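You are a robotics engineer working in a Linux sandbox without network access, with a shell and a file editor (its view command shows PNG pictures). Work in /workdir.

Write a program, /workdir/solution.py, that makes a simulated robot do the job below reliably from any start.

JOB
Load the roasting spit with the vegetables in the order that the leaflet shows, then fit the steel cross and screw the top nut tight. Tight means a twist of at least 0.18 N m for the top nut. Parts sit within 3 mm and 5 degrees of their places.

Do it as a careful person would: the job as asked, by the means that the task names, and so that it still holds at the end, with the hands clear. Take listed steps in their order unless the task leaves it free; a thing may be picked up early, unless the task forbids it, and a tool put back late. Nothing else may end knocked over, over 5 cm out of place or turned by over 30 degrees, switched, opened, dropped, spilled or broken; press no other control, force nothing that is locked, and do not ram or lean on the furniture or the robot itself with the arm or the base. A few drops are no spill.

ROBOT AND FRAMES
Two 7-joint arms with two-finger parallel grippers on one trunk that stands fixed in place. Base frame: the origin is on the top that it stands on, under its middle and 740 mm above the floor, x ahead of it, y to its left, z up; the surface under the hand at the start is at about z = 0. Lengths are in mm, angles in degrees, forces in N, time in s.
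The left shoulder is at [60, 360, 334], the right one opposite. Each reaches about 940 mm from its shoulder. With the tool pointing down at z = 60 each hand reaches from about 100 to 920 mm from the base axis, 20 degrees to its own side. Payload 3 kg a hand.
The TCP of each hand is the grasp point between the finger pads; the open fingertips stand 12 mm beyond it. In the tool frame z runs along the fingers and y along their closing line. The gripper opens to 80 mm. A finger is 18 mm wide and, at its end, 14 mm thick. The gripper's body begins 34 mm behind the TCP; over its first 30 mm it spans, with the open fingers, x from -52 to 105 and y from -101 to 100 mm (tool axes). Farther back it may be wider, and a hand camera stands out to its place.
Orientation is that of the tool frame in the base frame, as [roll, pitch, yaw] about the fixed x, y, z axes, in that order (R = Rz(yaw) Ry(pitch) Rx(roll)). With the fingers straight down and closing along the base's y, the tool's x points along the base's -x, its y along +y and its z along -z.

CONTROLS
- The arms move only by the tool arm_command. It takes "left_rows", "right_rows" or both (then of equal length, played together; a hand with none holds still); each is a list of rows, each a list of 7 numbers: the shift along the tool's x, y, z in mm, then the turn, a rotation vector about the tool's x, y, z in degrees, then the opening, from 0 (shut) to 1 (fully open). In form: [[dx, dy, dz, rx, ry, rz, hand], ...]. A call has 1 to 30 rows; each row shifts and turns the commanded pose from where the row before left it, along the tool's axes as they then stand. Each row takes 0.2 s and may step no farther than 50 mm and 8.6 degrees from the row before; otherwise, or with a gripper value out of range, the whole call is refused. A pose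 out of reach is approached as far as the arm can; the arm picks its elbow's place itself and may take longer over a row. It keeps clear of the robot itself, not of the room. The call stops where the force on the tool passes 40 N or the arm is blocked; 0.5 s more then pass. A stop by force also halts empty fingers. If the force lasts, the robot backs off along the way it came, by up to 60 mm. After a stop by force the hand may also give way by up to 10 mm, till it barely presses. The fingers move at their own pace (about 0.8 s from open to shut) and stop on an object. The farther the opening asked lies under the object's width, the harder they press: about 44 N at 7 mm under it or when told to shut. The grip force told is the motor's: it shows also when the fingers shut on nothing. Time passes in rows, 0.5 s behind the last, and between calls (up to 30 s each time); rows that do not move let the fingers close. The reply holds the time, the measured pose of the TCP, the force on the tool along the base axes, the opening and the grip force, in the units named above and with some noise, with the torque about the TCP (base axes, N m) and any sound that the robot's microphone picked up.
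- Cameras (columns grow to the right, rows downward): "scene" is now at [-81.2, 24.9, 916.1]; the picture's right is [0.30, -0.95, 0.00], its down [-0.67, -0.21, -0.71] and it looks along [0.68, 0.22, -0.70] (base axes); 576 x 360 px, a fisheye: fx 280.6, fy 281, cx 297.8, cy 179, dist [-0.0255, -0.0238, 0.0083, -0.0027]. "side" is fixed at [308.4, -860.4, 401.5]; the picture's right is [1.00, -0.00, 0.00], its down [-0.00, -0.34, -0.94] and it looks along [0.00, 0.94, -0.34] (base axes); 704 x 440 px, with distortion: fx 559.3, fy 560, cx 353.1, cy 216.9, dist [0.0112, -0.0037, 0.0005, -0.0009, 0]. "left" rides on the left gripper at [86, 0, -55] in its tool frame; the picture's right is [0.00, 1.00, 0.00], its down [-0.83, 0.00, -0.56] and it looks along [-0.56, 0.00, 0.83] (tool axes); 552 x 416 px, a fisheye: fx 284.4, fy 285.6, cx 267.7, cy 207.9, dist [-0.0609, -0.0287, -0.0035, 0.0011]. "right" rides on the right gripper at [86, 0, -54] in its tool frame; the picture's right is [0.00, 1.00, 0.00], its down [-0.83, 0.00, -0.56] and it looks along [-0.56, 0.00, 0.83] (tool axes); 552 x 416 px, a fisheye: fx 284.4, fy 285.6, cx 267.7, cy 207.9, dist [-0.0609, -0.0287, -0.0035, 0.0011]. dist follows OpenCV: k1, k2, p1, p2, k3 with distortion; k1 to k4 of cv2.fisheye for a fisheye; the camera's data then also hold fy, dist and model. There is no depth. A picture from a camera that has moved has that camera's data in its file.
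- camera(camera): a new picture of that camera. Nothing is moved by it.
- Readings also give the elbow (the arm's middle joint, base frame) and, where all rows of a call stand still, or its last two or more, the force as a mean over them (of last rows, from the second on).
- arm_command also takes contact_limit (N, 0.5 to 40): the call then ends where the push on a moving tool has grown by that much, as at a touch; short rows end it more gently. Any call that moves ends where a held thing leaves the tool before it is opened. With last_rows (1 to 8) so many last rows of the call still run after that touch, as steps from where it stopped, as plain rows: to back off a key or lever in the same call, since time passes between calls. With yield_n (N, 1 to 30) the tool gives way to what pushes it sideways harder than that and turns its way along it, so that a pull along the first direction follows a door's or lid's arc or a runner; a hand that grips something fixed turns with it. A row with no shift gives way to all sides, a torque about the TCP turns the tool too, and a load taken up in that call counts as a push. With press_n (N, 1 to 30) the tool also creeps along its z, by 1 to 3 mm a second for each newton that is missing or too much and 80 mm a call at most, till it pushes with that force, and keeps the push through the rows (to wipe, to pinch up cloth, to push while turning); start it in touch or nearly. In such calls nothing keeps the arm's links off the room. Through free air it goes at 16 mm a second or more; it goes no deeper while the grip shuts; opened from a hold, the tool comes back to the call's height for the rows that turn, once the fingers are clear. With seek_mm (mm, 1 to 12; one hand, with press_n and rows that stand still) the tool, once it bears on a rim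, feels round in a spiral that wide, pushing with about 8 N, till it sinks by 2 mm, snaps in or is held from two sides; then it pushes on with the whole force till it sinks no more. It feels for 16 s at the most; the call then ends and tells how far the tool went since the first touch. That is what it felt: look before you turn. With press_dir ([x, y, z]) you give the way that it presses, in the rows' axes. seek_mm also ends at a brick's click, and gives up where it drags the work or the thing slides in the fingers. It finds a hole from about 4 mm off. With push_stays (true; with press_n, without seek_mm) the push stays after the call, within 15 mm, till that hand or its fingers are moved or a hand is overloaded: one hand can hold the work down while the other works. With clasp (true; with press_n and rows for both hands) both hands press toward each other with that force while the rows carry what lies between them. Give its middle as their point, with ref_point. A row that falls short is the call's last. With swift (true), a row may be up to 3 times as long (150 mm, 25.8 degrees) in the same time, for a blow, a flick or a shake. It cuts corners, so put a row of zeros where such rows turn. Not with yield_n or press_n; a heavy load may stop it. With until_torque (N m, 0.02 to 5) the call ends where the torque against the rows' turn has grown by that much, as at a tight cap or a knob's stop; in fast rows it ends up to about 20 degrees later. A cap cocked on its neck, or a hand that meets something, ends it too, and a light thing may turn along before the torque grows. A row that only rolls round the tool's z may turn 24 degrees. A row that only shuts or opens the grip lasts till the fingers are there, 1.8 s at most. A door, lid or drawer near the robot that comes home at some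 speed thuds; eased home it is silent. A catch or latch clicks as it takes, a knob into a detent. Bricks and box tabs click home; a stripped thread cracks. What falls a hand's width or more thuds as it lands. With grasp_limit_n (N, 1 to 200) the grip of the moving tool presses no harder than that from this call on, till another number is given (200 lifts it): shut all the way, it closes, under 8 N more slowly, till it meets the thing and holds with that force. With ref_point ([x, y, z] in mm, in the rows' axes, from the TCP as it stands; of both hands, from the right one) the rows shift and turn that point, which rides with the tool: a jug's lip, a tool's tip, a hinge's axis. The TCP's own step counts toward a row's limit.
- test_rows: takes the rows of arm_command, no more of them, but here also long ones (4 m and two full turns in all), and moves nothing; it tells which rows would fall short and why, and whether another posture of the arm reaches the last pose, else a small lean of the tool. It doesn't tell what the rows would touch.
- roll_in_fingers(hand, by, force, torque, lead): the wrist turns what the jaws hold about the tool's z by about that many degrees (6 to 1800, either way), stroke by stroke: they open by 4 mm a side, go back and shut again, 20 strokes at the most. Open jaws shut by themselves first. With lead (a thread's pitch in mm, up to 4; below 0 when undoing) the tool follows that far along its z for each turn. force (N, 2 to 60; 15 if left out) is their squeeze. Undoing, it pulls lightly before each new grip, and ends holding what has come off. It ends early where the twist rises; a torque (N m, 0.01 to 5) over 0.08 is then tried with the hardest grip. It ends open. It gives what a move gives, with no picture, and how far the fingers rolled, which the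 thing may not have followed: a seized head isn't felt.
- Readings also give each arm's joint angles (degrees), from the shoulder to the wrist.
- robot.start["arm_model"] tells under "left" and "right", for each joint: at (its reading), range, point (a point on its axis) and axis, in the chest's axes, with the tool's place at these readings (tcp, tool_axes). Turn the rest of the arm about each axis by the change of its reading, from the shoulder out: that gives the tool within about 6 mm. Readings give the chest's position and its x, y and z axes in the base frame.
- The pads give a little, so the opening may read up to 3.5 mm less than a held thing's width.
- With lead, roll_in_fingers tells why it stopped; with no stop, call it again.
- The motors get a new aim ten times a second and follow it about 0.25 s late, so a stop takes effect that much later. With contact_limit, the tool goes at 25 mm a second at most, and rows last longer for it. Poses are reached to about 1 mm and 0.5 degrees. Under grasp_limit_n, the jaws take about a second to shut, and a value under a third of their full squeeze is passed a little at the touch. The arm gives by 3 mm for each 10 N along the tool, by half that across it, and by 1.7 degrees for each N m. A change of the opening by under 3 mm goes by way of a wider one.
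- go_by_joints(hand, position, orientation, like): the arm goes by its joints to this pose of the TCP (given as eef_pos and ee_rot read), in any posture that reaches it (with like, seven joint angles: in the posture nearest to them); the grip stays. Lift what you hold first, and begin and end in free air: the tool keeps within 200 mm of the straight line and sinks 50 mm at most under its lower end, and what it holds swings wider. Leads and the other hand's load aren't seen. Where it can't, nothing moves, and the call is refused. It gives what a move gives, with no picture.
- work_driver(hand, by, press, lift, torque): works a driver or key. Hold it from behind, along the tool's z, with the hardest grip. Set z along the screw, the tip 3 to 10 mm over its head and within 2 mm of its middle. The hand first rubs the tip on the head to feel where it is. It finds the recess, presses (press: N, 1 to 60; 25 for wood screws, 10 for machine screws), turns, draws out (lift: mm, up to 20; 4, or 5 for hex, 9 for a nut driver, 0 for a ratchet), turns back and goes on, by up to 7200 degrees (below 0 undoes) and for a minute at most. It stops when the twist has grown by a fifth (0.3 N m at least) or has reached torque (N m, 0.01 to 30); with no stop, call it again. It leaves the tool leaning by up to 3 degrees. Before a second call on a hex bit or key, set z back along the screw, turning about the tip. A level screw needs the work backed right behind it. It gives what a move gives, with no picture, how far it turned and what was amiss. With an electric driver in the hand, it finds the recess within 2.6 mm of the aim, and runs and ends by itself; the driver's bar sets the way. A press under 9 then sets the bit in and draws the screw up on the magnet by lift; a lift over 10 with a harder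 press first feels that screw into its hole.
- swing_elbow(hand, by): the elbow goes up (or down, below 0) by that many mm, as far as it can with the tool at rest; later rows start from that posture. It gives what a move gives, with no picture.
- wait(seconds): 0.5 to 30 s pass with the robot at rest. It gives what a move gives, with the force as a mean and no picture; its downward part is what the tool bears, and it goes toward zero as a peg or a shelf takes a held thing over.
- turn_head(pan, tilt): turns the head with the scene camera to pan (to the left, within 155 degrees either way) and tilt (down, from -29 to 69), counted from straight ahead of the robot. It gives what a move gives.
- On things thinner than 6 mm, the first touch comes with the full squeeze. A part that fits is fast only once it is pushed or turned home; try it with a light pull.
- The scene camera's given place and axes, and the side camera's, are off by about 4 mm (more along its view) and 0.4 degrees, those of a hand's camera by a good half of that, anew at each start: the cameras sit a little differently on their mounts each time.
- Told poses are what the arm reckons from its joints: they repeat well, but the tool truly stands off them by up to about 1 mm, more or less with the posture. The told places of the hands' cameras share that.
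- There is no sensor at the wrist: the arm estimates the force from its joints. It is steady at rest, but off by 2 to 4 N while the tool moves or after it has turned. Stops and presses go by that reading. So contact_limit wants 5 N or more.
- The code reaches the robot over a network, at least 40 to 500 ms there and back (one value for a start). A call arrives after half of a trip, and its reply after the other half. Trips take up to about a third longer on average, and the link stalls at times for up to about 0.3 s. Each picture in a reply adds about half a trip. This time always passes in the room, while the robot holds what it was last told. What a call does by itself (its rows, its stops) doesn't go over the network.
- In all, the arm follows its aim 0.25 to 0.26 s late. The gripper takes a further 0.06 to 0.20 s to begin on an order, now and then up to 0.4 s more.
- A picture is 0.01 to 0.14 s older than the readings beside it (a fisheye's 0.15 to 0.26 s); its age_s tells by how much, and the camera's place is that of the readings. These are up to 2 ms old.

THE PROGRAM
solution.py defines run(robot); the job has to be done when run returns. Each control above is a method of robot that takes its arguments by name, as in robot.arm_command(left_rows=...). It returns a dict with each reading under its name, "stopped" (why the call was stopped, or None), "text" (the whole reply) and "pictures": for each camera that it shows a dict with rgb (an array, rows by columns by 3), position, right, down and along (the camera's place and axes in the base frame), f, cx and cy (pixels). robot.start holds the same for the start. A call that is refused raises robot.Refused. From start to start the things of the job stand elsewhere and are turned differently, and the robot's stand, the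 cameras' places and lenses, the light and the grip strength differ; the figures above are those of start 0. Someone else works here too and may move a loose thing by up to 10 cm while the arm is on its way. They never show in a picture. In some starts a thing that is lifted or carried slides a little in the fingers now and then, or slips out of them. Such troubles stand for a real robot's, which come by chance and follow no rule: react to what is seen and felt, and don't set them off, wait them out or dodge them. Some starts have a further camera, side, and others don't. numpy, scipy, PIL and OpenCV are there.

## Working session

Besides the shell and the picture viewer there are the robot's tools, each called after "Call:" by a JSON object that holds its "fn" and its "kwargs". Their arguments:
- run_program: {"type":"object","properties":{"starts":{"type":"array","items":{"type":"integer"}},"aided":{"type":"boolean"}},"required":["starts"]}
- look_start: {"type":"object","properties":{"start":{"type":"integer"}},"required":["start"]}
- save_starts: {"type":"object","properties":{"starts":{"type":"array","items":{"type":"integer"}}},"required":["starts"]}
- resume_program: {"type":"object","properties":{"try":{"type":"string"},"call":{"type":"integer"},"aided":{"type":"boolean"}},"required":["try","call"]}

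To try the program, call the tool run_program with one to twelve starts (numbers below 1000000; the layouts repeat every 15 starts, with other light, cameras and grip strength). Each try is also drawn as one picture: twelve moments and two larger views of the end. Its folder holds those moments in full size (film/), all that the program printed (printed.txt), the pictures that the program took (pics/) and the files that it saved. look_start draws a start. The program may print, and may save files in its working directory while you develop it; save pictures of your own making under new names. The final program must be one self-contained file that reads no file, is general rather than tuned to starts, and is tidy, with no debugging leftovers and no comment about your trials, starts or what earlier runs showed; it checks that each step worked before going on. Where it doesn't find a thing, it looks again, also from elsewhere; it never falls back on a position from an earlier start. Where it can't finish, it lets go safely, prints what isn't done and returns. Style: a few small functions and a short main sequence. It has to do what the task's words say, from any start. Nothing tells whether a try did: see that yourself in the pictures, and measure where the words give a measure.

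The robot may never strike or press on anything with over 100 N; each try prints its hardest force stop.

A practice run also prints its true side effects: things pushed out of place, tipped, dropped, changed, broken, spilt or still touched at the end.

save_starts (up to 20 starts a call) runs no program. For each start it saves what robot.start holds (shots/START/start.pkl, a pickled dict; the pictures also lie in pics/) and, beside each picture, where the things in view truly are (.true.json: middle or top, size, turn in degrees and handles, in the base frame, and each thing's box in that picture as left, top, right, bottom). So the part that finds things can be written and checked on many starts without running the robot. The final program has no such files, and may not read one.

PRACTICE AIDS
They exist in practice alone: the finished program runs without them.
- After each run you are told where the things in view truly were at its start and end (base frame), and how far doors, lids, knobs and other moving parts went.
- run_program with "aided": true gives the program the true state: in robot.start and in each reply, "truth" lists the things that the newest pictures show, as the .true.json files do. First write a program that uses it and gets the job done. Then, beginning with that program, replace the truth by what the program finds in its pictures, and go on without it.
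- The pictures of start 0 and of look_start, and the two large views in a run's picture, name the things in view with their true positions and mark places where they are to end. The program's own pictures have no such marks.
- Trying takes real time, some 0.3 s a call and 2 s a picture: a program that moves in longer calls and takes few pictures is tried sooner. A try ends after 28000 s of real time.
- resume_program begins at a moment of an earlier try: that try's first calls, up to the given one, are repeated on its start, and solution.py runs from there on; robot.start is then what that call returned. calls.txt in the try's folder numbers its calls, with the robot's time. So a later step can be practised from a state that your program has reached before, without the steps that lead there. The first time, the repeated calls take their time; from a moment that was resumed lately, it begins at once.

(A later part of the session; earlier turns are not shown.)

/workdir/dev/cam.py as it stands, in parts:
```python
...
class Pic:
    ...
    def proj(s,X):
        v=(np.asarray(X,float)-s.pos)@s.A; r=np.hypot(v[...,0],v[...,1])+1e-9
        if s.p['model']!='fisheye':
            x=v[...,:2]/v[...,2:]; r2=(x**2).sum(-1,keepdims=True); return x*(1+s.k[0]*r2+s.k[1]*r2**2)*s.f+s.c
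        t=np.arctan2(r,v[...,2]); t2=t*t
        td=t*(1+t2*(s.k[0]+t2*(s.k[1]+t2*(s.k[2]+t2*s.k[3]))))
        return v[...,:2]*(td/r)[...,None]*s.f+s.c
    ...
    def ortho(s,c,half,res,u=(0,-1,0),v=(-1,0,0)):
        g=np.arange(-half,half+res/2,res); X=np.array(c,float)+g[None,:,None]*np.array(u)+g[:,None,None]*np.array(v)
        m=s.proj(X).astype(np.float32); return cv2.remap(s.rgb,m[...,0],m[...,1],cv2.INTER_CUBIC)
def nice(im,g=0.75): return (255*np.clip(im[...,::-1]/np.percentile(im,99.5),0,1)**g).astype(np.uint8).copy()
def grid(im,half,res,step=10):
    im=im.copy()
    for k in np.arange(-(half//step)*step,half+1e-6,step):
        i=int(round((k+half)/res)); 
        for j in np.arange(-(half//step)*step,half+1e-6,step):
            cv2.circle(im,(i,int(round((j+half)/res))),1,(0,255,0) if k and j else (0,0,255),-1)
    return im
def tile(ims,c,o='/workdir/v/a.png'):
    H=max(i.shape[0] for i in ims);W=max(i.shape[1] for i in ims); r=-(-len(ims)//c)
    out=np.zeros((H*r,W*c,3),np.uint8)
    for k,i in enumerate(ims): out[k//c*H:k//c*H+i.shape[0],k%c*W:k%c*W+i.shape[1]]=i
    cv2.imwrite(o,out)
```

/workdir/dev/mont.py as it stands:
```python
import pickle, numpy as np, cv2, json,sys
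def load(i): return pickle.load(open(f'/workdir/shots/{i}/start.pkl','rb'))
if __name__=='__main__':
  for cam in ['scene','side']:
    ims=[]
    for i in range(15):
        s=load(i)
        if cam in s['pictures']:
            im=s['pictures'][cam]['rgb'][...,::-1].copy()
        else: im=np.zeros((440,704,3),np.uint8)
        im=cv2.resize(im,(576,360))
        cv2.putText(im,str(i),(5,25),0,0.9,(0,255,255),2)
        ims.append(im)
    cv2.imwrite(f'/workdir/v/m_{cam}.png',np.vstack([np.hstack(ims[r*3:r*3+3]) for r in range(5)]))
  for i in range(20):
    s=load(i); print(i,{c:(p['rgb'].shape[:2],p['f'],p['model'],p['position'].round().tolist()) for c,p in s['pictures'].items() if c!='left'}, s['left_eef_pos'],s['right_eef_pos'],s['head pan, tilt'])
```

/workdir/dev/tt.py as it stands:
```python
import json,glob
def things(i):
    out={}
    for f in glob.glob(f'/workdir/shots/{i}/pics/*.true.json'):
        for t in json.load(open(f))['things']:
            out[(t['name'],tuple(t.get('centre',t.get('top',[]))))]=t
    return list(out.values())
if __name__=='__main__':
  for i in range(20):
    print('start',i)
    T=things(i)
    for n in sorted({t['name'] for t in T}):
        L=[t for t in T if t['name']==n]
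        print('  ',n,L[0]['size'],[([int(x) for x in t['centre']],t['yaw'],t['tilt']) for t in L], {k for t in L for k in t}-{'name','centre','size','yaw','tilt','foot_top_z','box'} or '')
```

View /workdir/v/b.png

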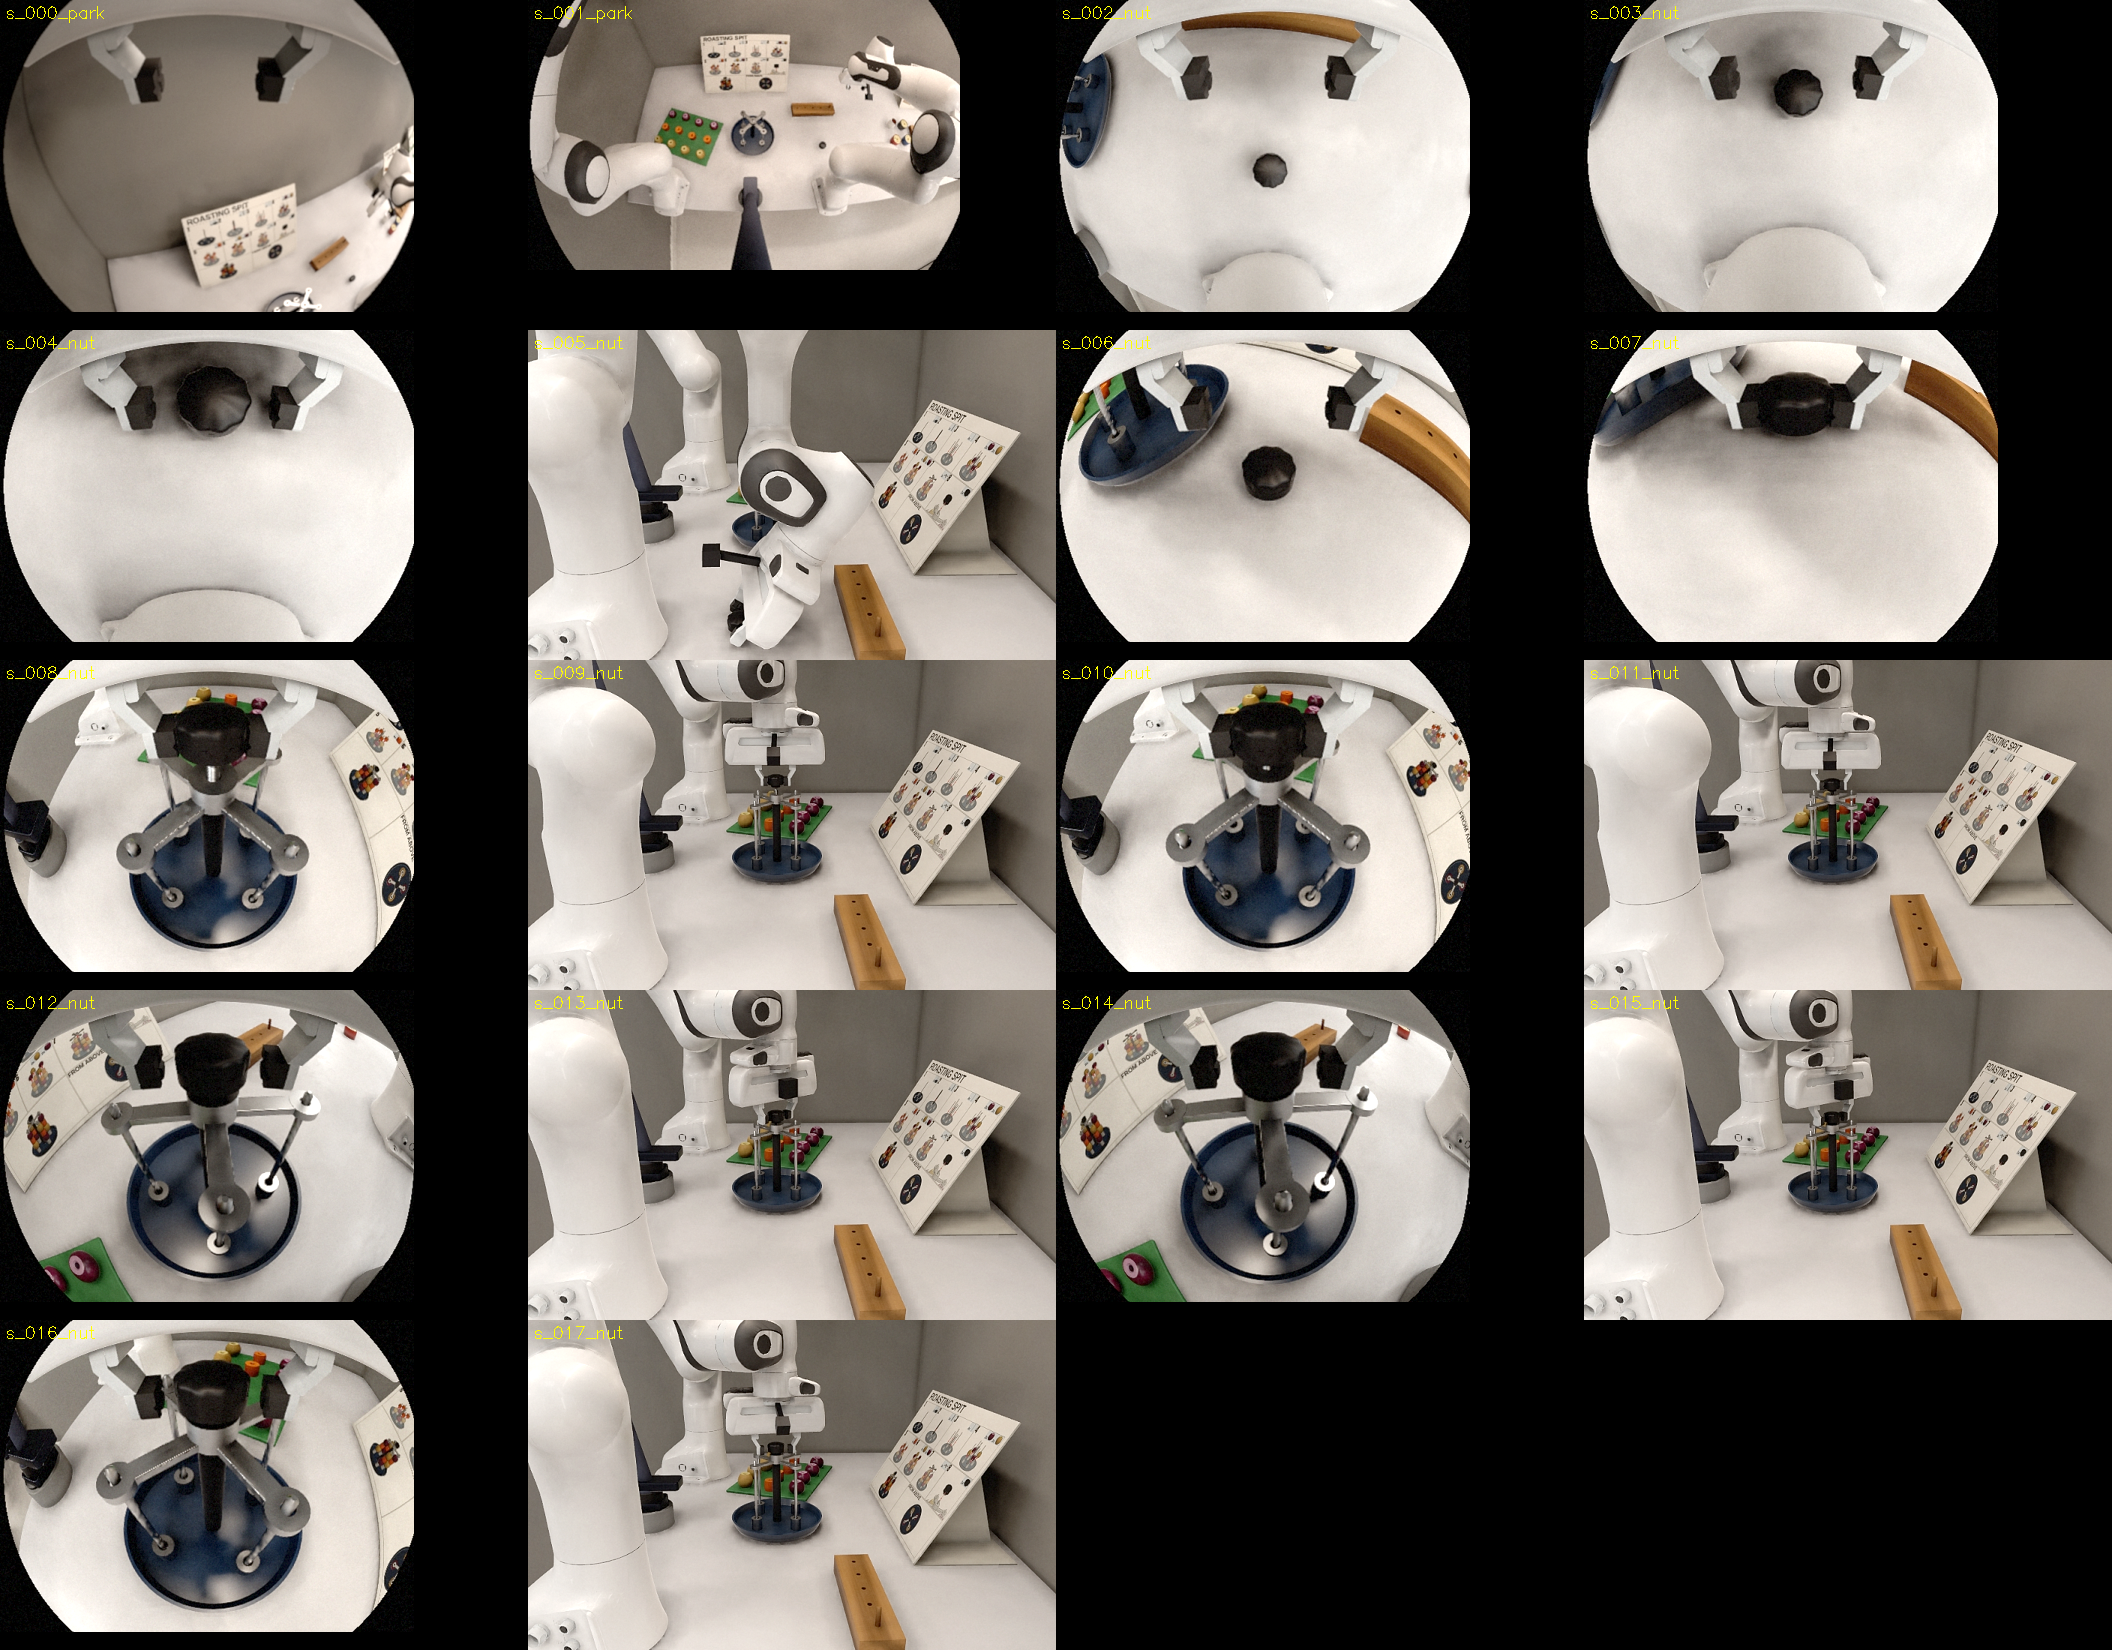

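```bash
cd /workdir && cat > dev/o2.py <<'E'
import sys; sys.path.insert(0,'/workdir/dev')
from cam import *
c=np.load('dev/c0.npy'); ims=[]
for f in ['runs/003_start0/s_021_hand.pkl','runs/003_start0/s_022_hand.pkl','runs/003_start0/s_023_hand.pkl','runs/003_start0/s_024_hand.pkl','runs/002_start0/s_010_hand.pkl','runs/007_start0/s_005_nut.pkl']:
    p=Pic(f); h='left' if p.d['cam']=='right' else 'right'
    t=np.array(p.d[h+'_eef_pos']); R=Rot.from_euler('xyz',p.d[h+'_ee_rot'],degrees=True).as_matrix()
    v=R.T@(p.pos-t); print(f,p.d['cam'],v)
    u=R[:,1] if abs(v[0])>abs(v[1]) else R[:,0]
    ims.append(grid(nice(p.ortho(t-80*R[:,2],150,.5,u,R[:,2])),150,.5,10))
tile(ims,3)
ims=[]
for f in['runs/002_start0/s_005_rack.pkl','runs/002_start0/s_006_rack.pkl','runs/005_start0/s_020_veg.pkl']:
    p=Pic(f,c); ims.append(grid(nice(p.ortho([425,-309,34],150,.5)),150,.5,10))
p=Pic('runs/005_start0/s_020_veg.pkl',c); d=np.array([427,-395,0])-p.pos*[1,1,0]; d/=np.linalg.norm(d); ims.append(grid(nice(p.ortho([427,-395,50],60,.2,(d[1],-d[0],0),(0,0,-1))),60,.2,10))
p=Pic('runs/003_start0/s_013_cross.pkl',c); ims.append(grid(nice(p.ortho([294.9,-191.6,7],75,.25)),75,.25,10))
p=Pic('runs/007_start0/s_003_nut.pkl',c); ims.append(grid(nice(p.ortho([233.3,-335.3,20],30,.1)),30,.1,5))
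tile(ims,3,'v/b.png')
E
python3 dev/o2.py
```

```text
runs/003_start0/s_021_hand.pkl left [ -0.49 329.61  53.58]
runs/003_start0/s_022_hand.pkl left [ -0.21 254.88  68.75]
runs/003_start0/s_023_hand.pkl left [-178.7   180.41   68.13]
runs/003_start0/s_024_hand.pkl left [-194.92    0.65   67.16]
runs/002_start0/s_010_hand.pkl side [  93.14 -460.04 -101.41]
runs/007_start0/s_005_nut.pkl side [ 236.04 -529.46 -303.85]
```

View /workdir/v/a.png

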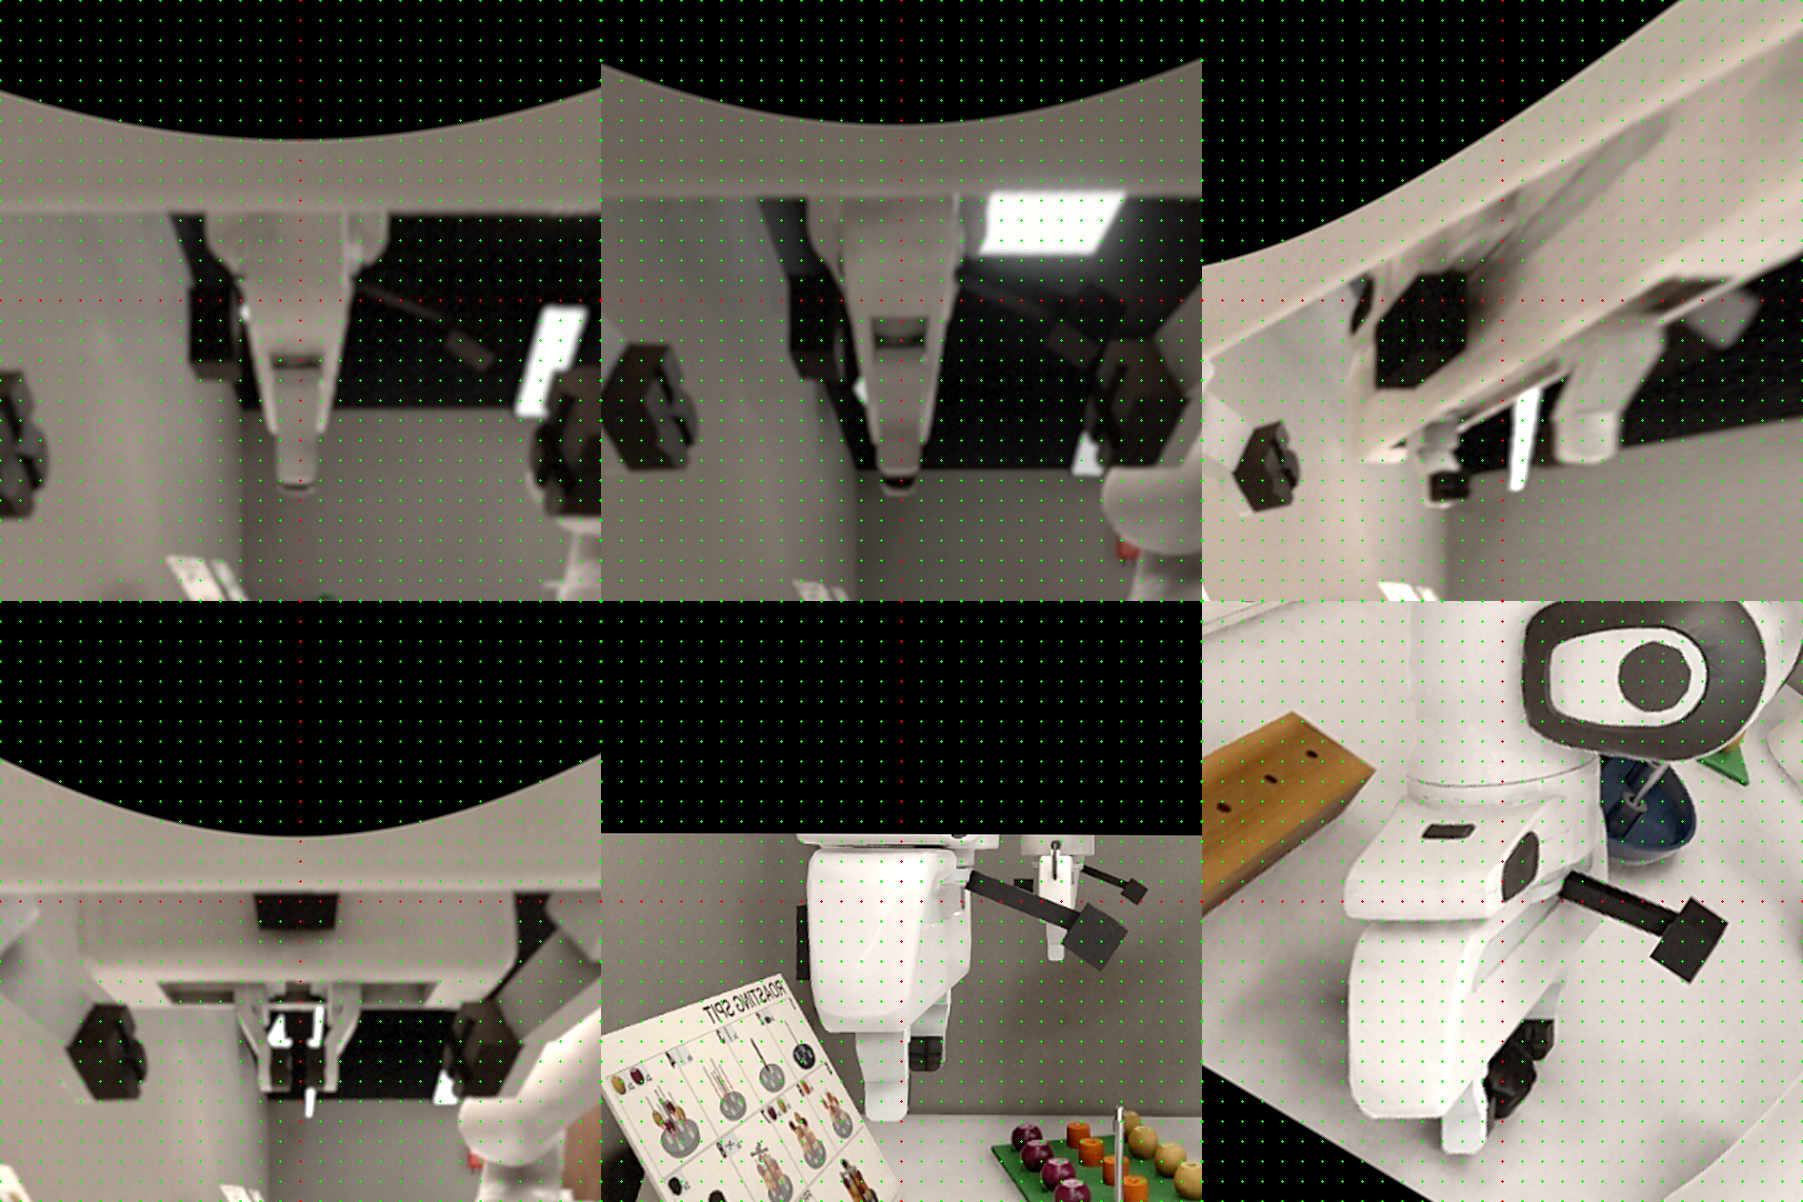

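View /workdir/v/b.png

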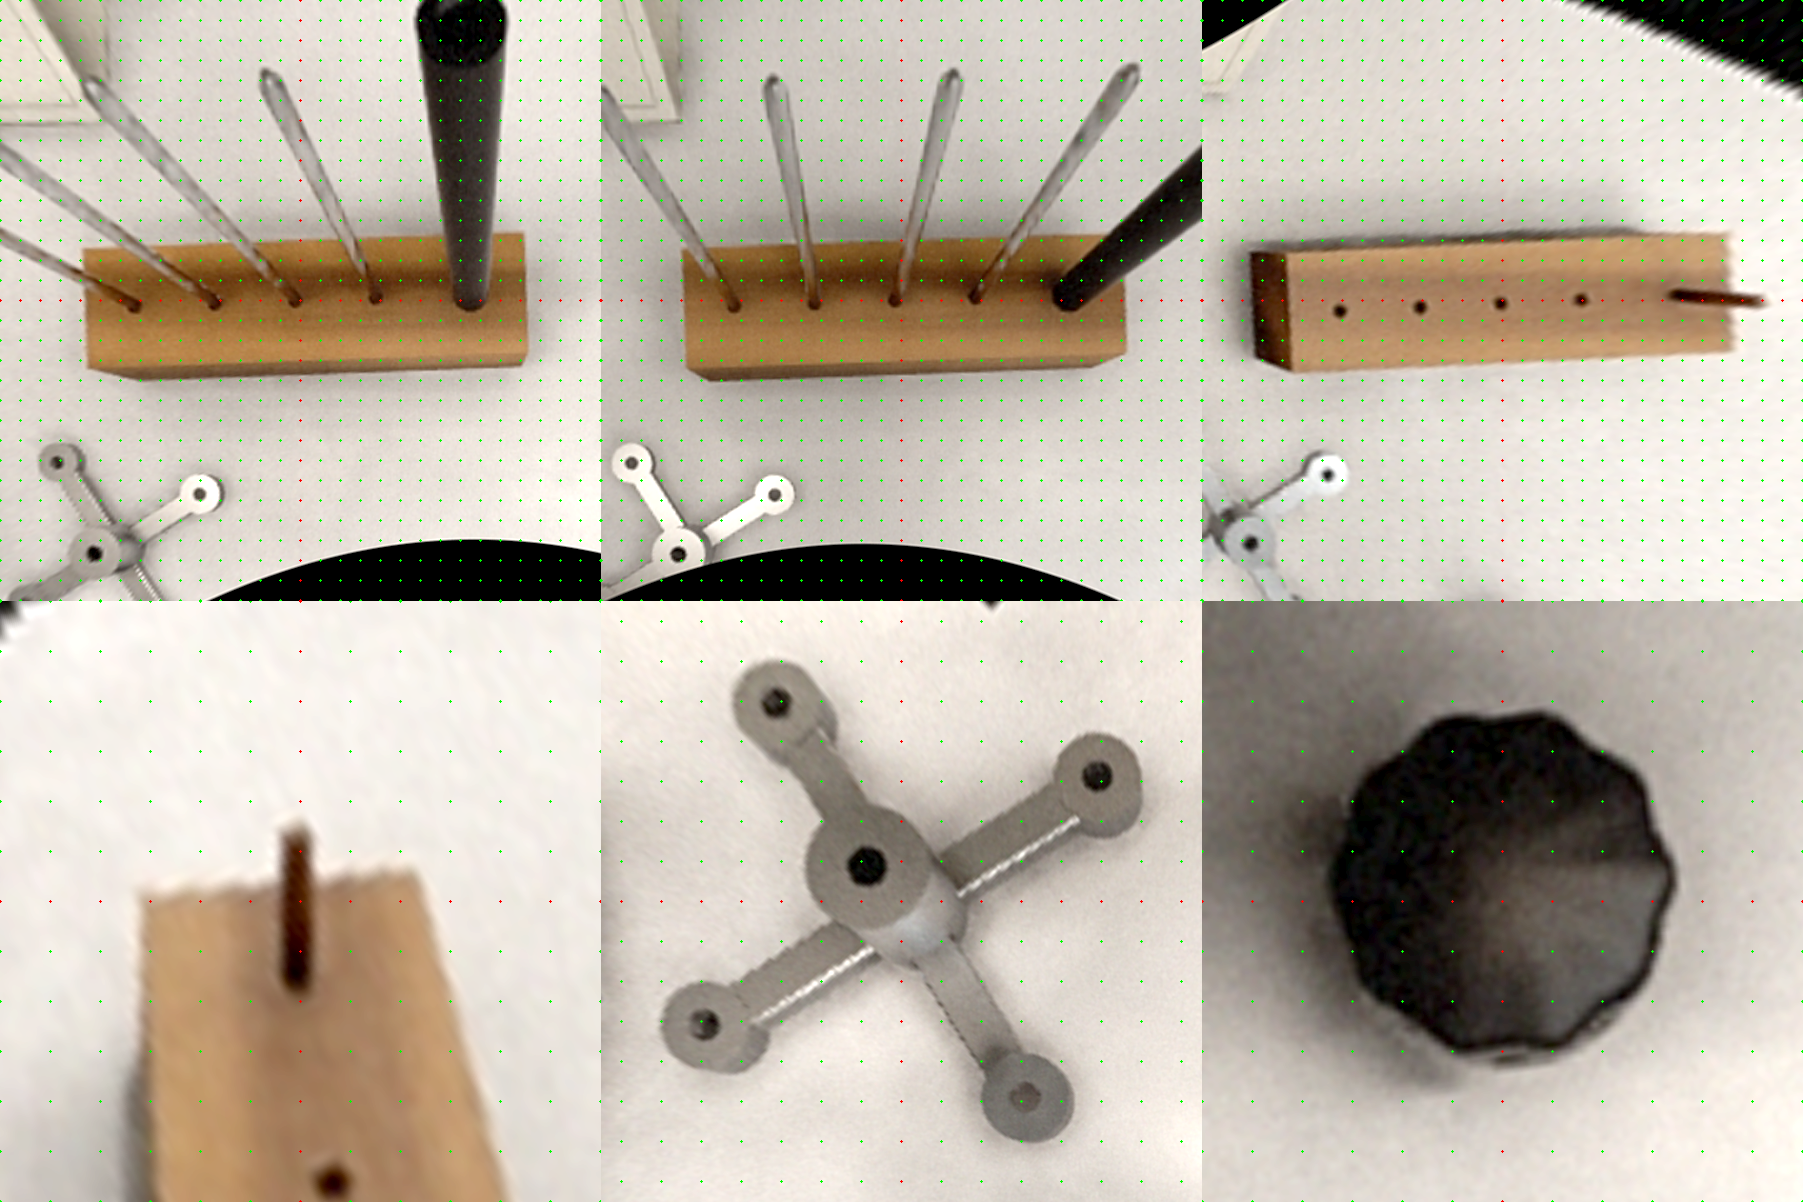

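```bash
cd /workdir && cat > dev/o3.py <<'E'
import sys; sys.path.insert(0,'/workdir/dev')
from cam import *
from mont import load
from tt import things
import collections
D=collections.defaultdict(list)
for i in range(20):
  for cam,pp in load(i)['pictures'].items():
    if cam=='side': continue
    p=Pic(pp); im=cv2.GaussianBlur(p.rgb.astype(np.float32),(0,0),.8); lo=im.min(2); w=np.median(im[lo>=np.percentile(lo,85)],axis=0); hsv=cv2.cvtColor(im/w,cv2.COLOR_RGB2HSV)
    if cam=='scene':
        T=things(i); g=lambda n:min([np.array(t['centre']) for t in T if t['name']==n],key=lambda c:c[1])
        a=np.arange(12)*np.pi/6; U=np.c_[np.cos(a),np.sin(a),0*a]
        for n,X in dict(pot=g('new potato')+U*10,car=g('carrot chunk')+U*9,oni=g('red onion')+U*10,pan=g('spit pan')*[1,1,.2]+U*85,wood=g('skewer')*[1,1,.3]+U*15+[-8,30,0],board=g('red onion')*[1,1,.3]+[-35,40,0]+U*5).items():
            q=p.proj(X).round().astype(int); D[n].append(np.median(hsv[q[:,1],q[:,0]],axis=0))
    print(i,cam,w.round(),p.rgb.shape[:2],round(pp['f']),end=' | ')
  print()
for n,v in D.items():
    print(n); print(np.array(v).T)
E
python3 dev/o3.py
```

```text
0 scene [143. 131. 121.] (360, 576) 281 | 0 right [127. 121. 113.] (416, 552) 284 | 0 left [100.  91.  84.] (416, 552) 284 | 
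1 scene [161. 148. 144.] (360, 576) 281 | 1 right [146. 135. 130.] (416, 552) 284 | 1 left [110. 103. 102.] (416, 552) 284 | 
2 scene [190. 179. 172.] (360, 576) 281 | 2 right [152. 144. 134.] (416, 552) 284 | 2 left [122. 109. 101.] (416, 552) 284 | 
3 scene [154. 152. 154.] (360, 576) 281 | 3 right [137. 132. 130.] (416, 552) 284 | 3 left [103.  98.  95.] (416, 552) 284 | 
4 scene [167. 152. 147.] (360, 576) 281 | 4 right [168. 155. 142.] (416, 552) 284 | 4 left [111. 103.  97.] (416, 552) 284 | 
5 scene [158. 144. 141.] (360, 576) 281 | 5 right [154. 143. 139.] (416, 552) 284 | 5 left [116. 113. 115.] (416, 552) 284 | 
6 scene [161. 145. 138.] (360, 576) 281 | 6 right [150. 133. 121.] (416, 552) 284 | 6 left [121. 102.  91.] (416, 552) 284 | 
7 scene [166. 155. 152.] (360, 576) 281 | 7 right [147. 130. 120.] (416, 552) 284 | 7 left [159. 142. 133.] (416, 552) 284 | 
8 scene [160. 150. 141.] (360, 576) 281 | 8 right [142. 131. 121.] (416, 552) 284 | 8 left [141. 127. 114.] (416, 552) 284 | 
9 scene [161. 155. 149.] (360, 576) 281 | 9 right [139. 127. 116.] (416, 552) 284 | 9 left [135. 116. 100.] (416, 552) 284 | 
10 scene [149. 137. 131.] (360, 576) 281 | 10 right [118. 109. 104.] (416, 552) 284 | 10 left [115. 107. 103.] (416, 552) 284 | 
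11 scene [177. 166. 162.] (360, 576) 281 | 11 right [116. 104.  98.] (416, 552) 284 | 11 left [119. 108. 101.] (416, 552) 284 | 
12 scene [139. 129. 120.] (360, 576) 281 | 12 right [130. 118. 104.] (416, 552) 284 | 12 left [127. 114.  97.] (416, 552) 284 | 
13 scene [174. 164. 155.] (360, 576) 281 | 13 right [141. 130. 124.] (416, 552) 284 | 13 left [103. 101.  96.] (416, 552) 284 | 
14 scene [158. 145. 138.] (360, 576) 281 | 14 right [146. 128. 116.] (416, 552) 284 | 14 left [104. 100.  99.] (416, 552) 284 | 
15 scene [159. 146. 140.] (360, 576) 281 | 15 right [130. 112. 101.] (416, 552) 284 | 15 left [124. 110. 101.] (416, 552) 284 | 
16 scene [165. 152. 140.] (360, 576) 281 | 16 right [145. 125. 110.] (416, 552) 284 | 16 left [111.  97.  87.] (416, 552) 284 | 
17 scene [174. 169. 169.] (360, 576) 281 | 17 right [149. 134. 126.] (416, 552) 284 | 17 left [140. 128. 123.] (416, 552) 284 | 
18 scene [172. 163. 162.] (360, 576) 281 | 18 right [142. 135. 132.] (416, 552) 284 | 18 left [125. 117. 113.] (416, 552) 284 | 
19 scene [154. 143. 137.] (360, 576) 281 | 19 right [142. 129. 118.] (416, 552) 284 | 19 left [100.  92.  88.] (416, 552) 284 | 
pot
[[45.53 43.02 43.88 48.14 44.14 45.19 42.88 78.46 56.31 96.75 45.1  48.27 43.83 43.42 45.1  42.38 44.68 43.83 43.47 45.85]
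 [ 0.58  0.61  0.54  0.56  0.53  0.51  0.64  0.01  0.01  0.01  0.54  0.46  0.62  0.57  0.6   0.64  0.57  0.49  0.55  0.46]
 [ 0.66  0.53  0.7   0.62  0.73  0.63  0.61  1.1   1.1   1.03  0.57  0.71  0.61  0.67  0.52  0.57  0.6   0.55  0.47  0.78]]
car
[[25.77 24.92 26.88 26.59 25.27 24.73 25.94 23.   30.87 25.79 32.46 28.28 28.41 25.66 33.31 24.79 33.53 28.92 27.14 25.2 ]
 [ 0.85  0.81  0.88  0.85  0.89  0.86  0.9   0.91  0.85  0.89  0.82  0.86  0.88  0.89  0.83  0.88  0.79  0.8   0.88  0.88]
 [ 0.67  0.4   0.72  0.63  0.69  0.62  0.72  0.58  0.37  0.75  0.41  0.62  0.33  0.63  0.36  0.37  0.58  0.49  0.39  0.67]]
oni
[[334.41 333.7  339.79 332.96 337.99 331.57 350.32 342.7   94.34 339.49 218.61 343.68 196.95 336.03 101.73 335.22  76.61 334.24 209.92 336.55]
 [  0.32   0.45   0.32   0.32   0.32   0.31   0.43   0.35   0.64   0.38   0.38   0.24   0.61   0.33   0.56   0.57   0.38   0.34   0.38   0.28]
 [  0.46   0.22   0.53   0.38   0.48   0.49   0.36   0.35   0.2    0.4    0.27   0.56   0.21   0.31   0.26   0.2    0.31   0.25   0.22   0.54]]
pan
[[227.81 236.12 220.26 218.13 229.92 225.86 228.94 224.06 222.35 224.03 225.86 229.57 221.63 229.15 230.75 252.99 242.18 228.35 225.62 233.33]
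 [  0.22   0.15   0.25   0.35   0.25   0.41   0.26   0.43   0.28   0.28   0.22   0.2    0.16   0.26   0.13   0.16   0.06   0.21   0.17   0.24]
 [  0.24   0.27   0.26   0.28   0.24   0.2    0.2    0.2    0.22   0.19   0.25   0.26   0.22   0.23   0.3    0.2    0.27   0.2    0.27   0.23]]
wood
[[30.58 29.61 30.08 29.77 29.78 28.35 29.39 29.38 30.45 30.6  29.39 28.86 30.62 29.86 29.57 29.51 30.08 28.02 28.45 29.71]
 [ 0.73  0.73  0.7   0.65  0.7   0.7   0.74  0.7   0.71  0.75  0.75  0.73  0.74  0.73  0.71  0.76  0.75  0.7   0.63  0.74]
 [ 0.5   0.45  0.5   0.47  0.48  0.44  0.49  0.51  0.5   0.52  0.41  0.46  0.46  0.47  0.51  0.45  0.45  0.41  0.48  0.48]]
board
[[105.    53.78 117.82 125.63 117.25 121.8   46.76 117.55 109.08 116.63 119.57 114.18 112.52 118.45 112.59  66.49 105.05 109.03  41.44 117.66]
 [  0.53   0.59   0.45   0.52   0.54   0.53   0.69   0.56   0.63   0.59   0.54   0.56   0.61   0.49   0.48   0.65   0.52   0.49   0.67   0.52]
 [  0.41   0.41   0.44   0.4    0.37   0.33   0.49   0.33   0.32   0.36   0.36   0.33   0.34   0.4    0.44   0.32   0.41   0.37   0.45   0.39]]
```

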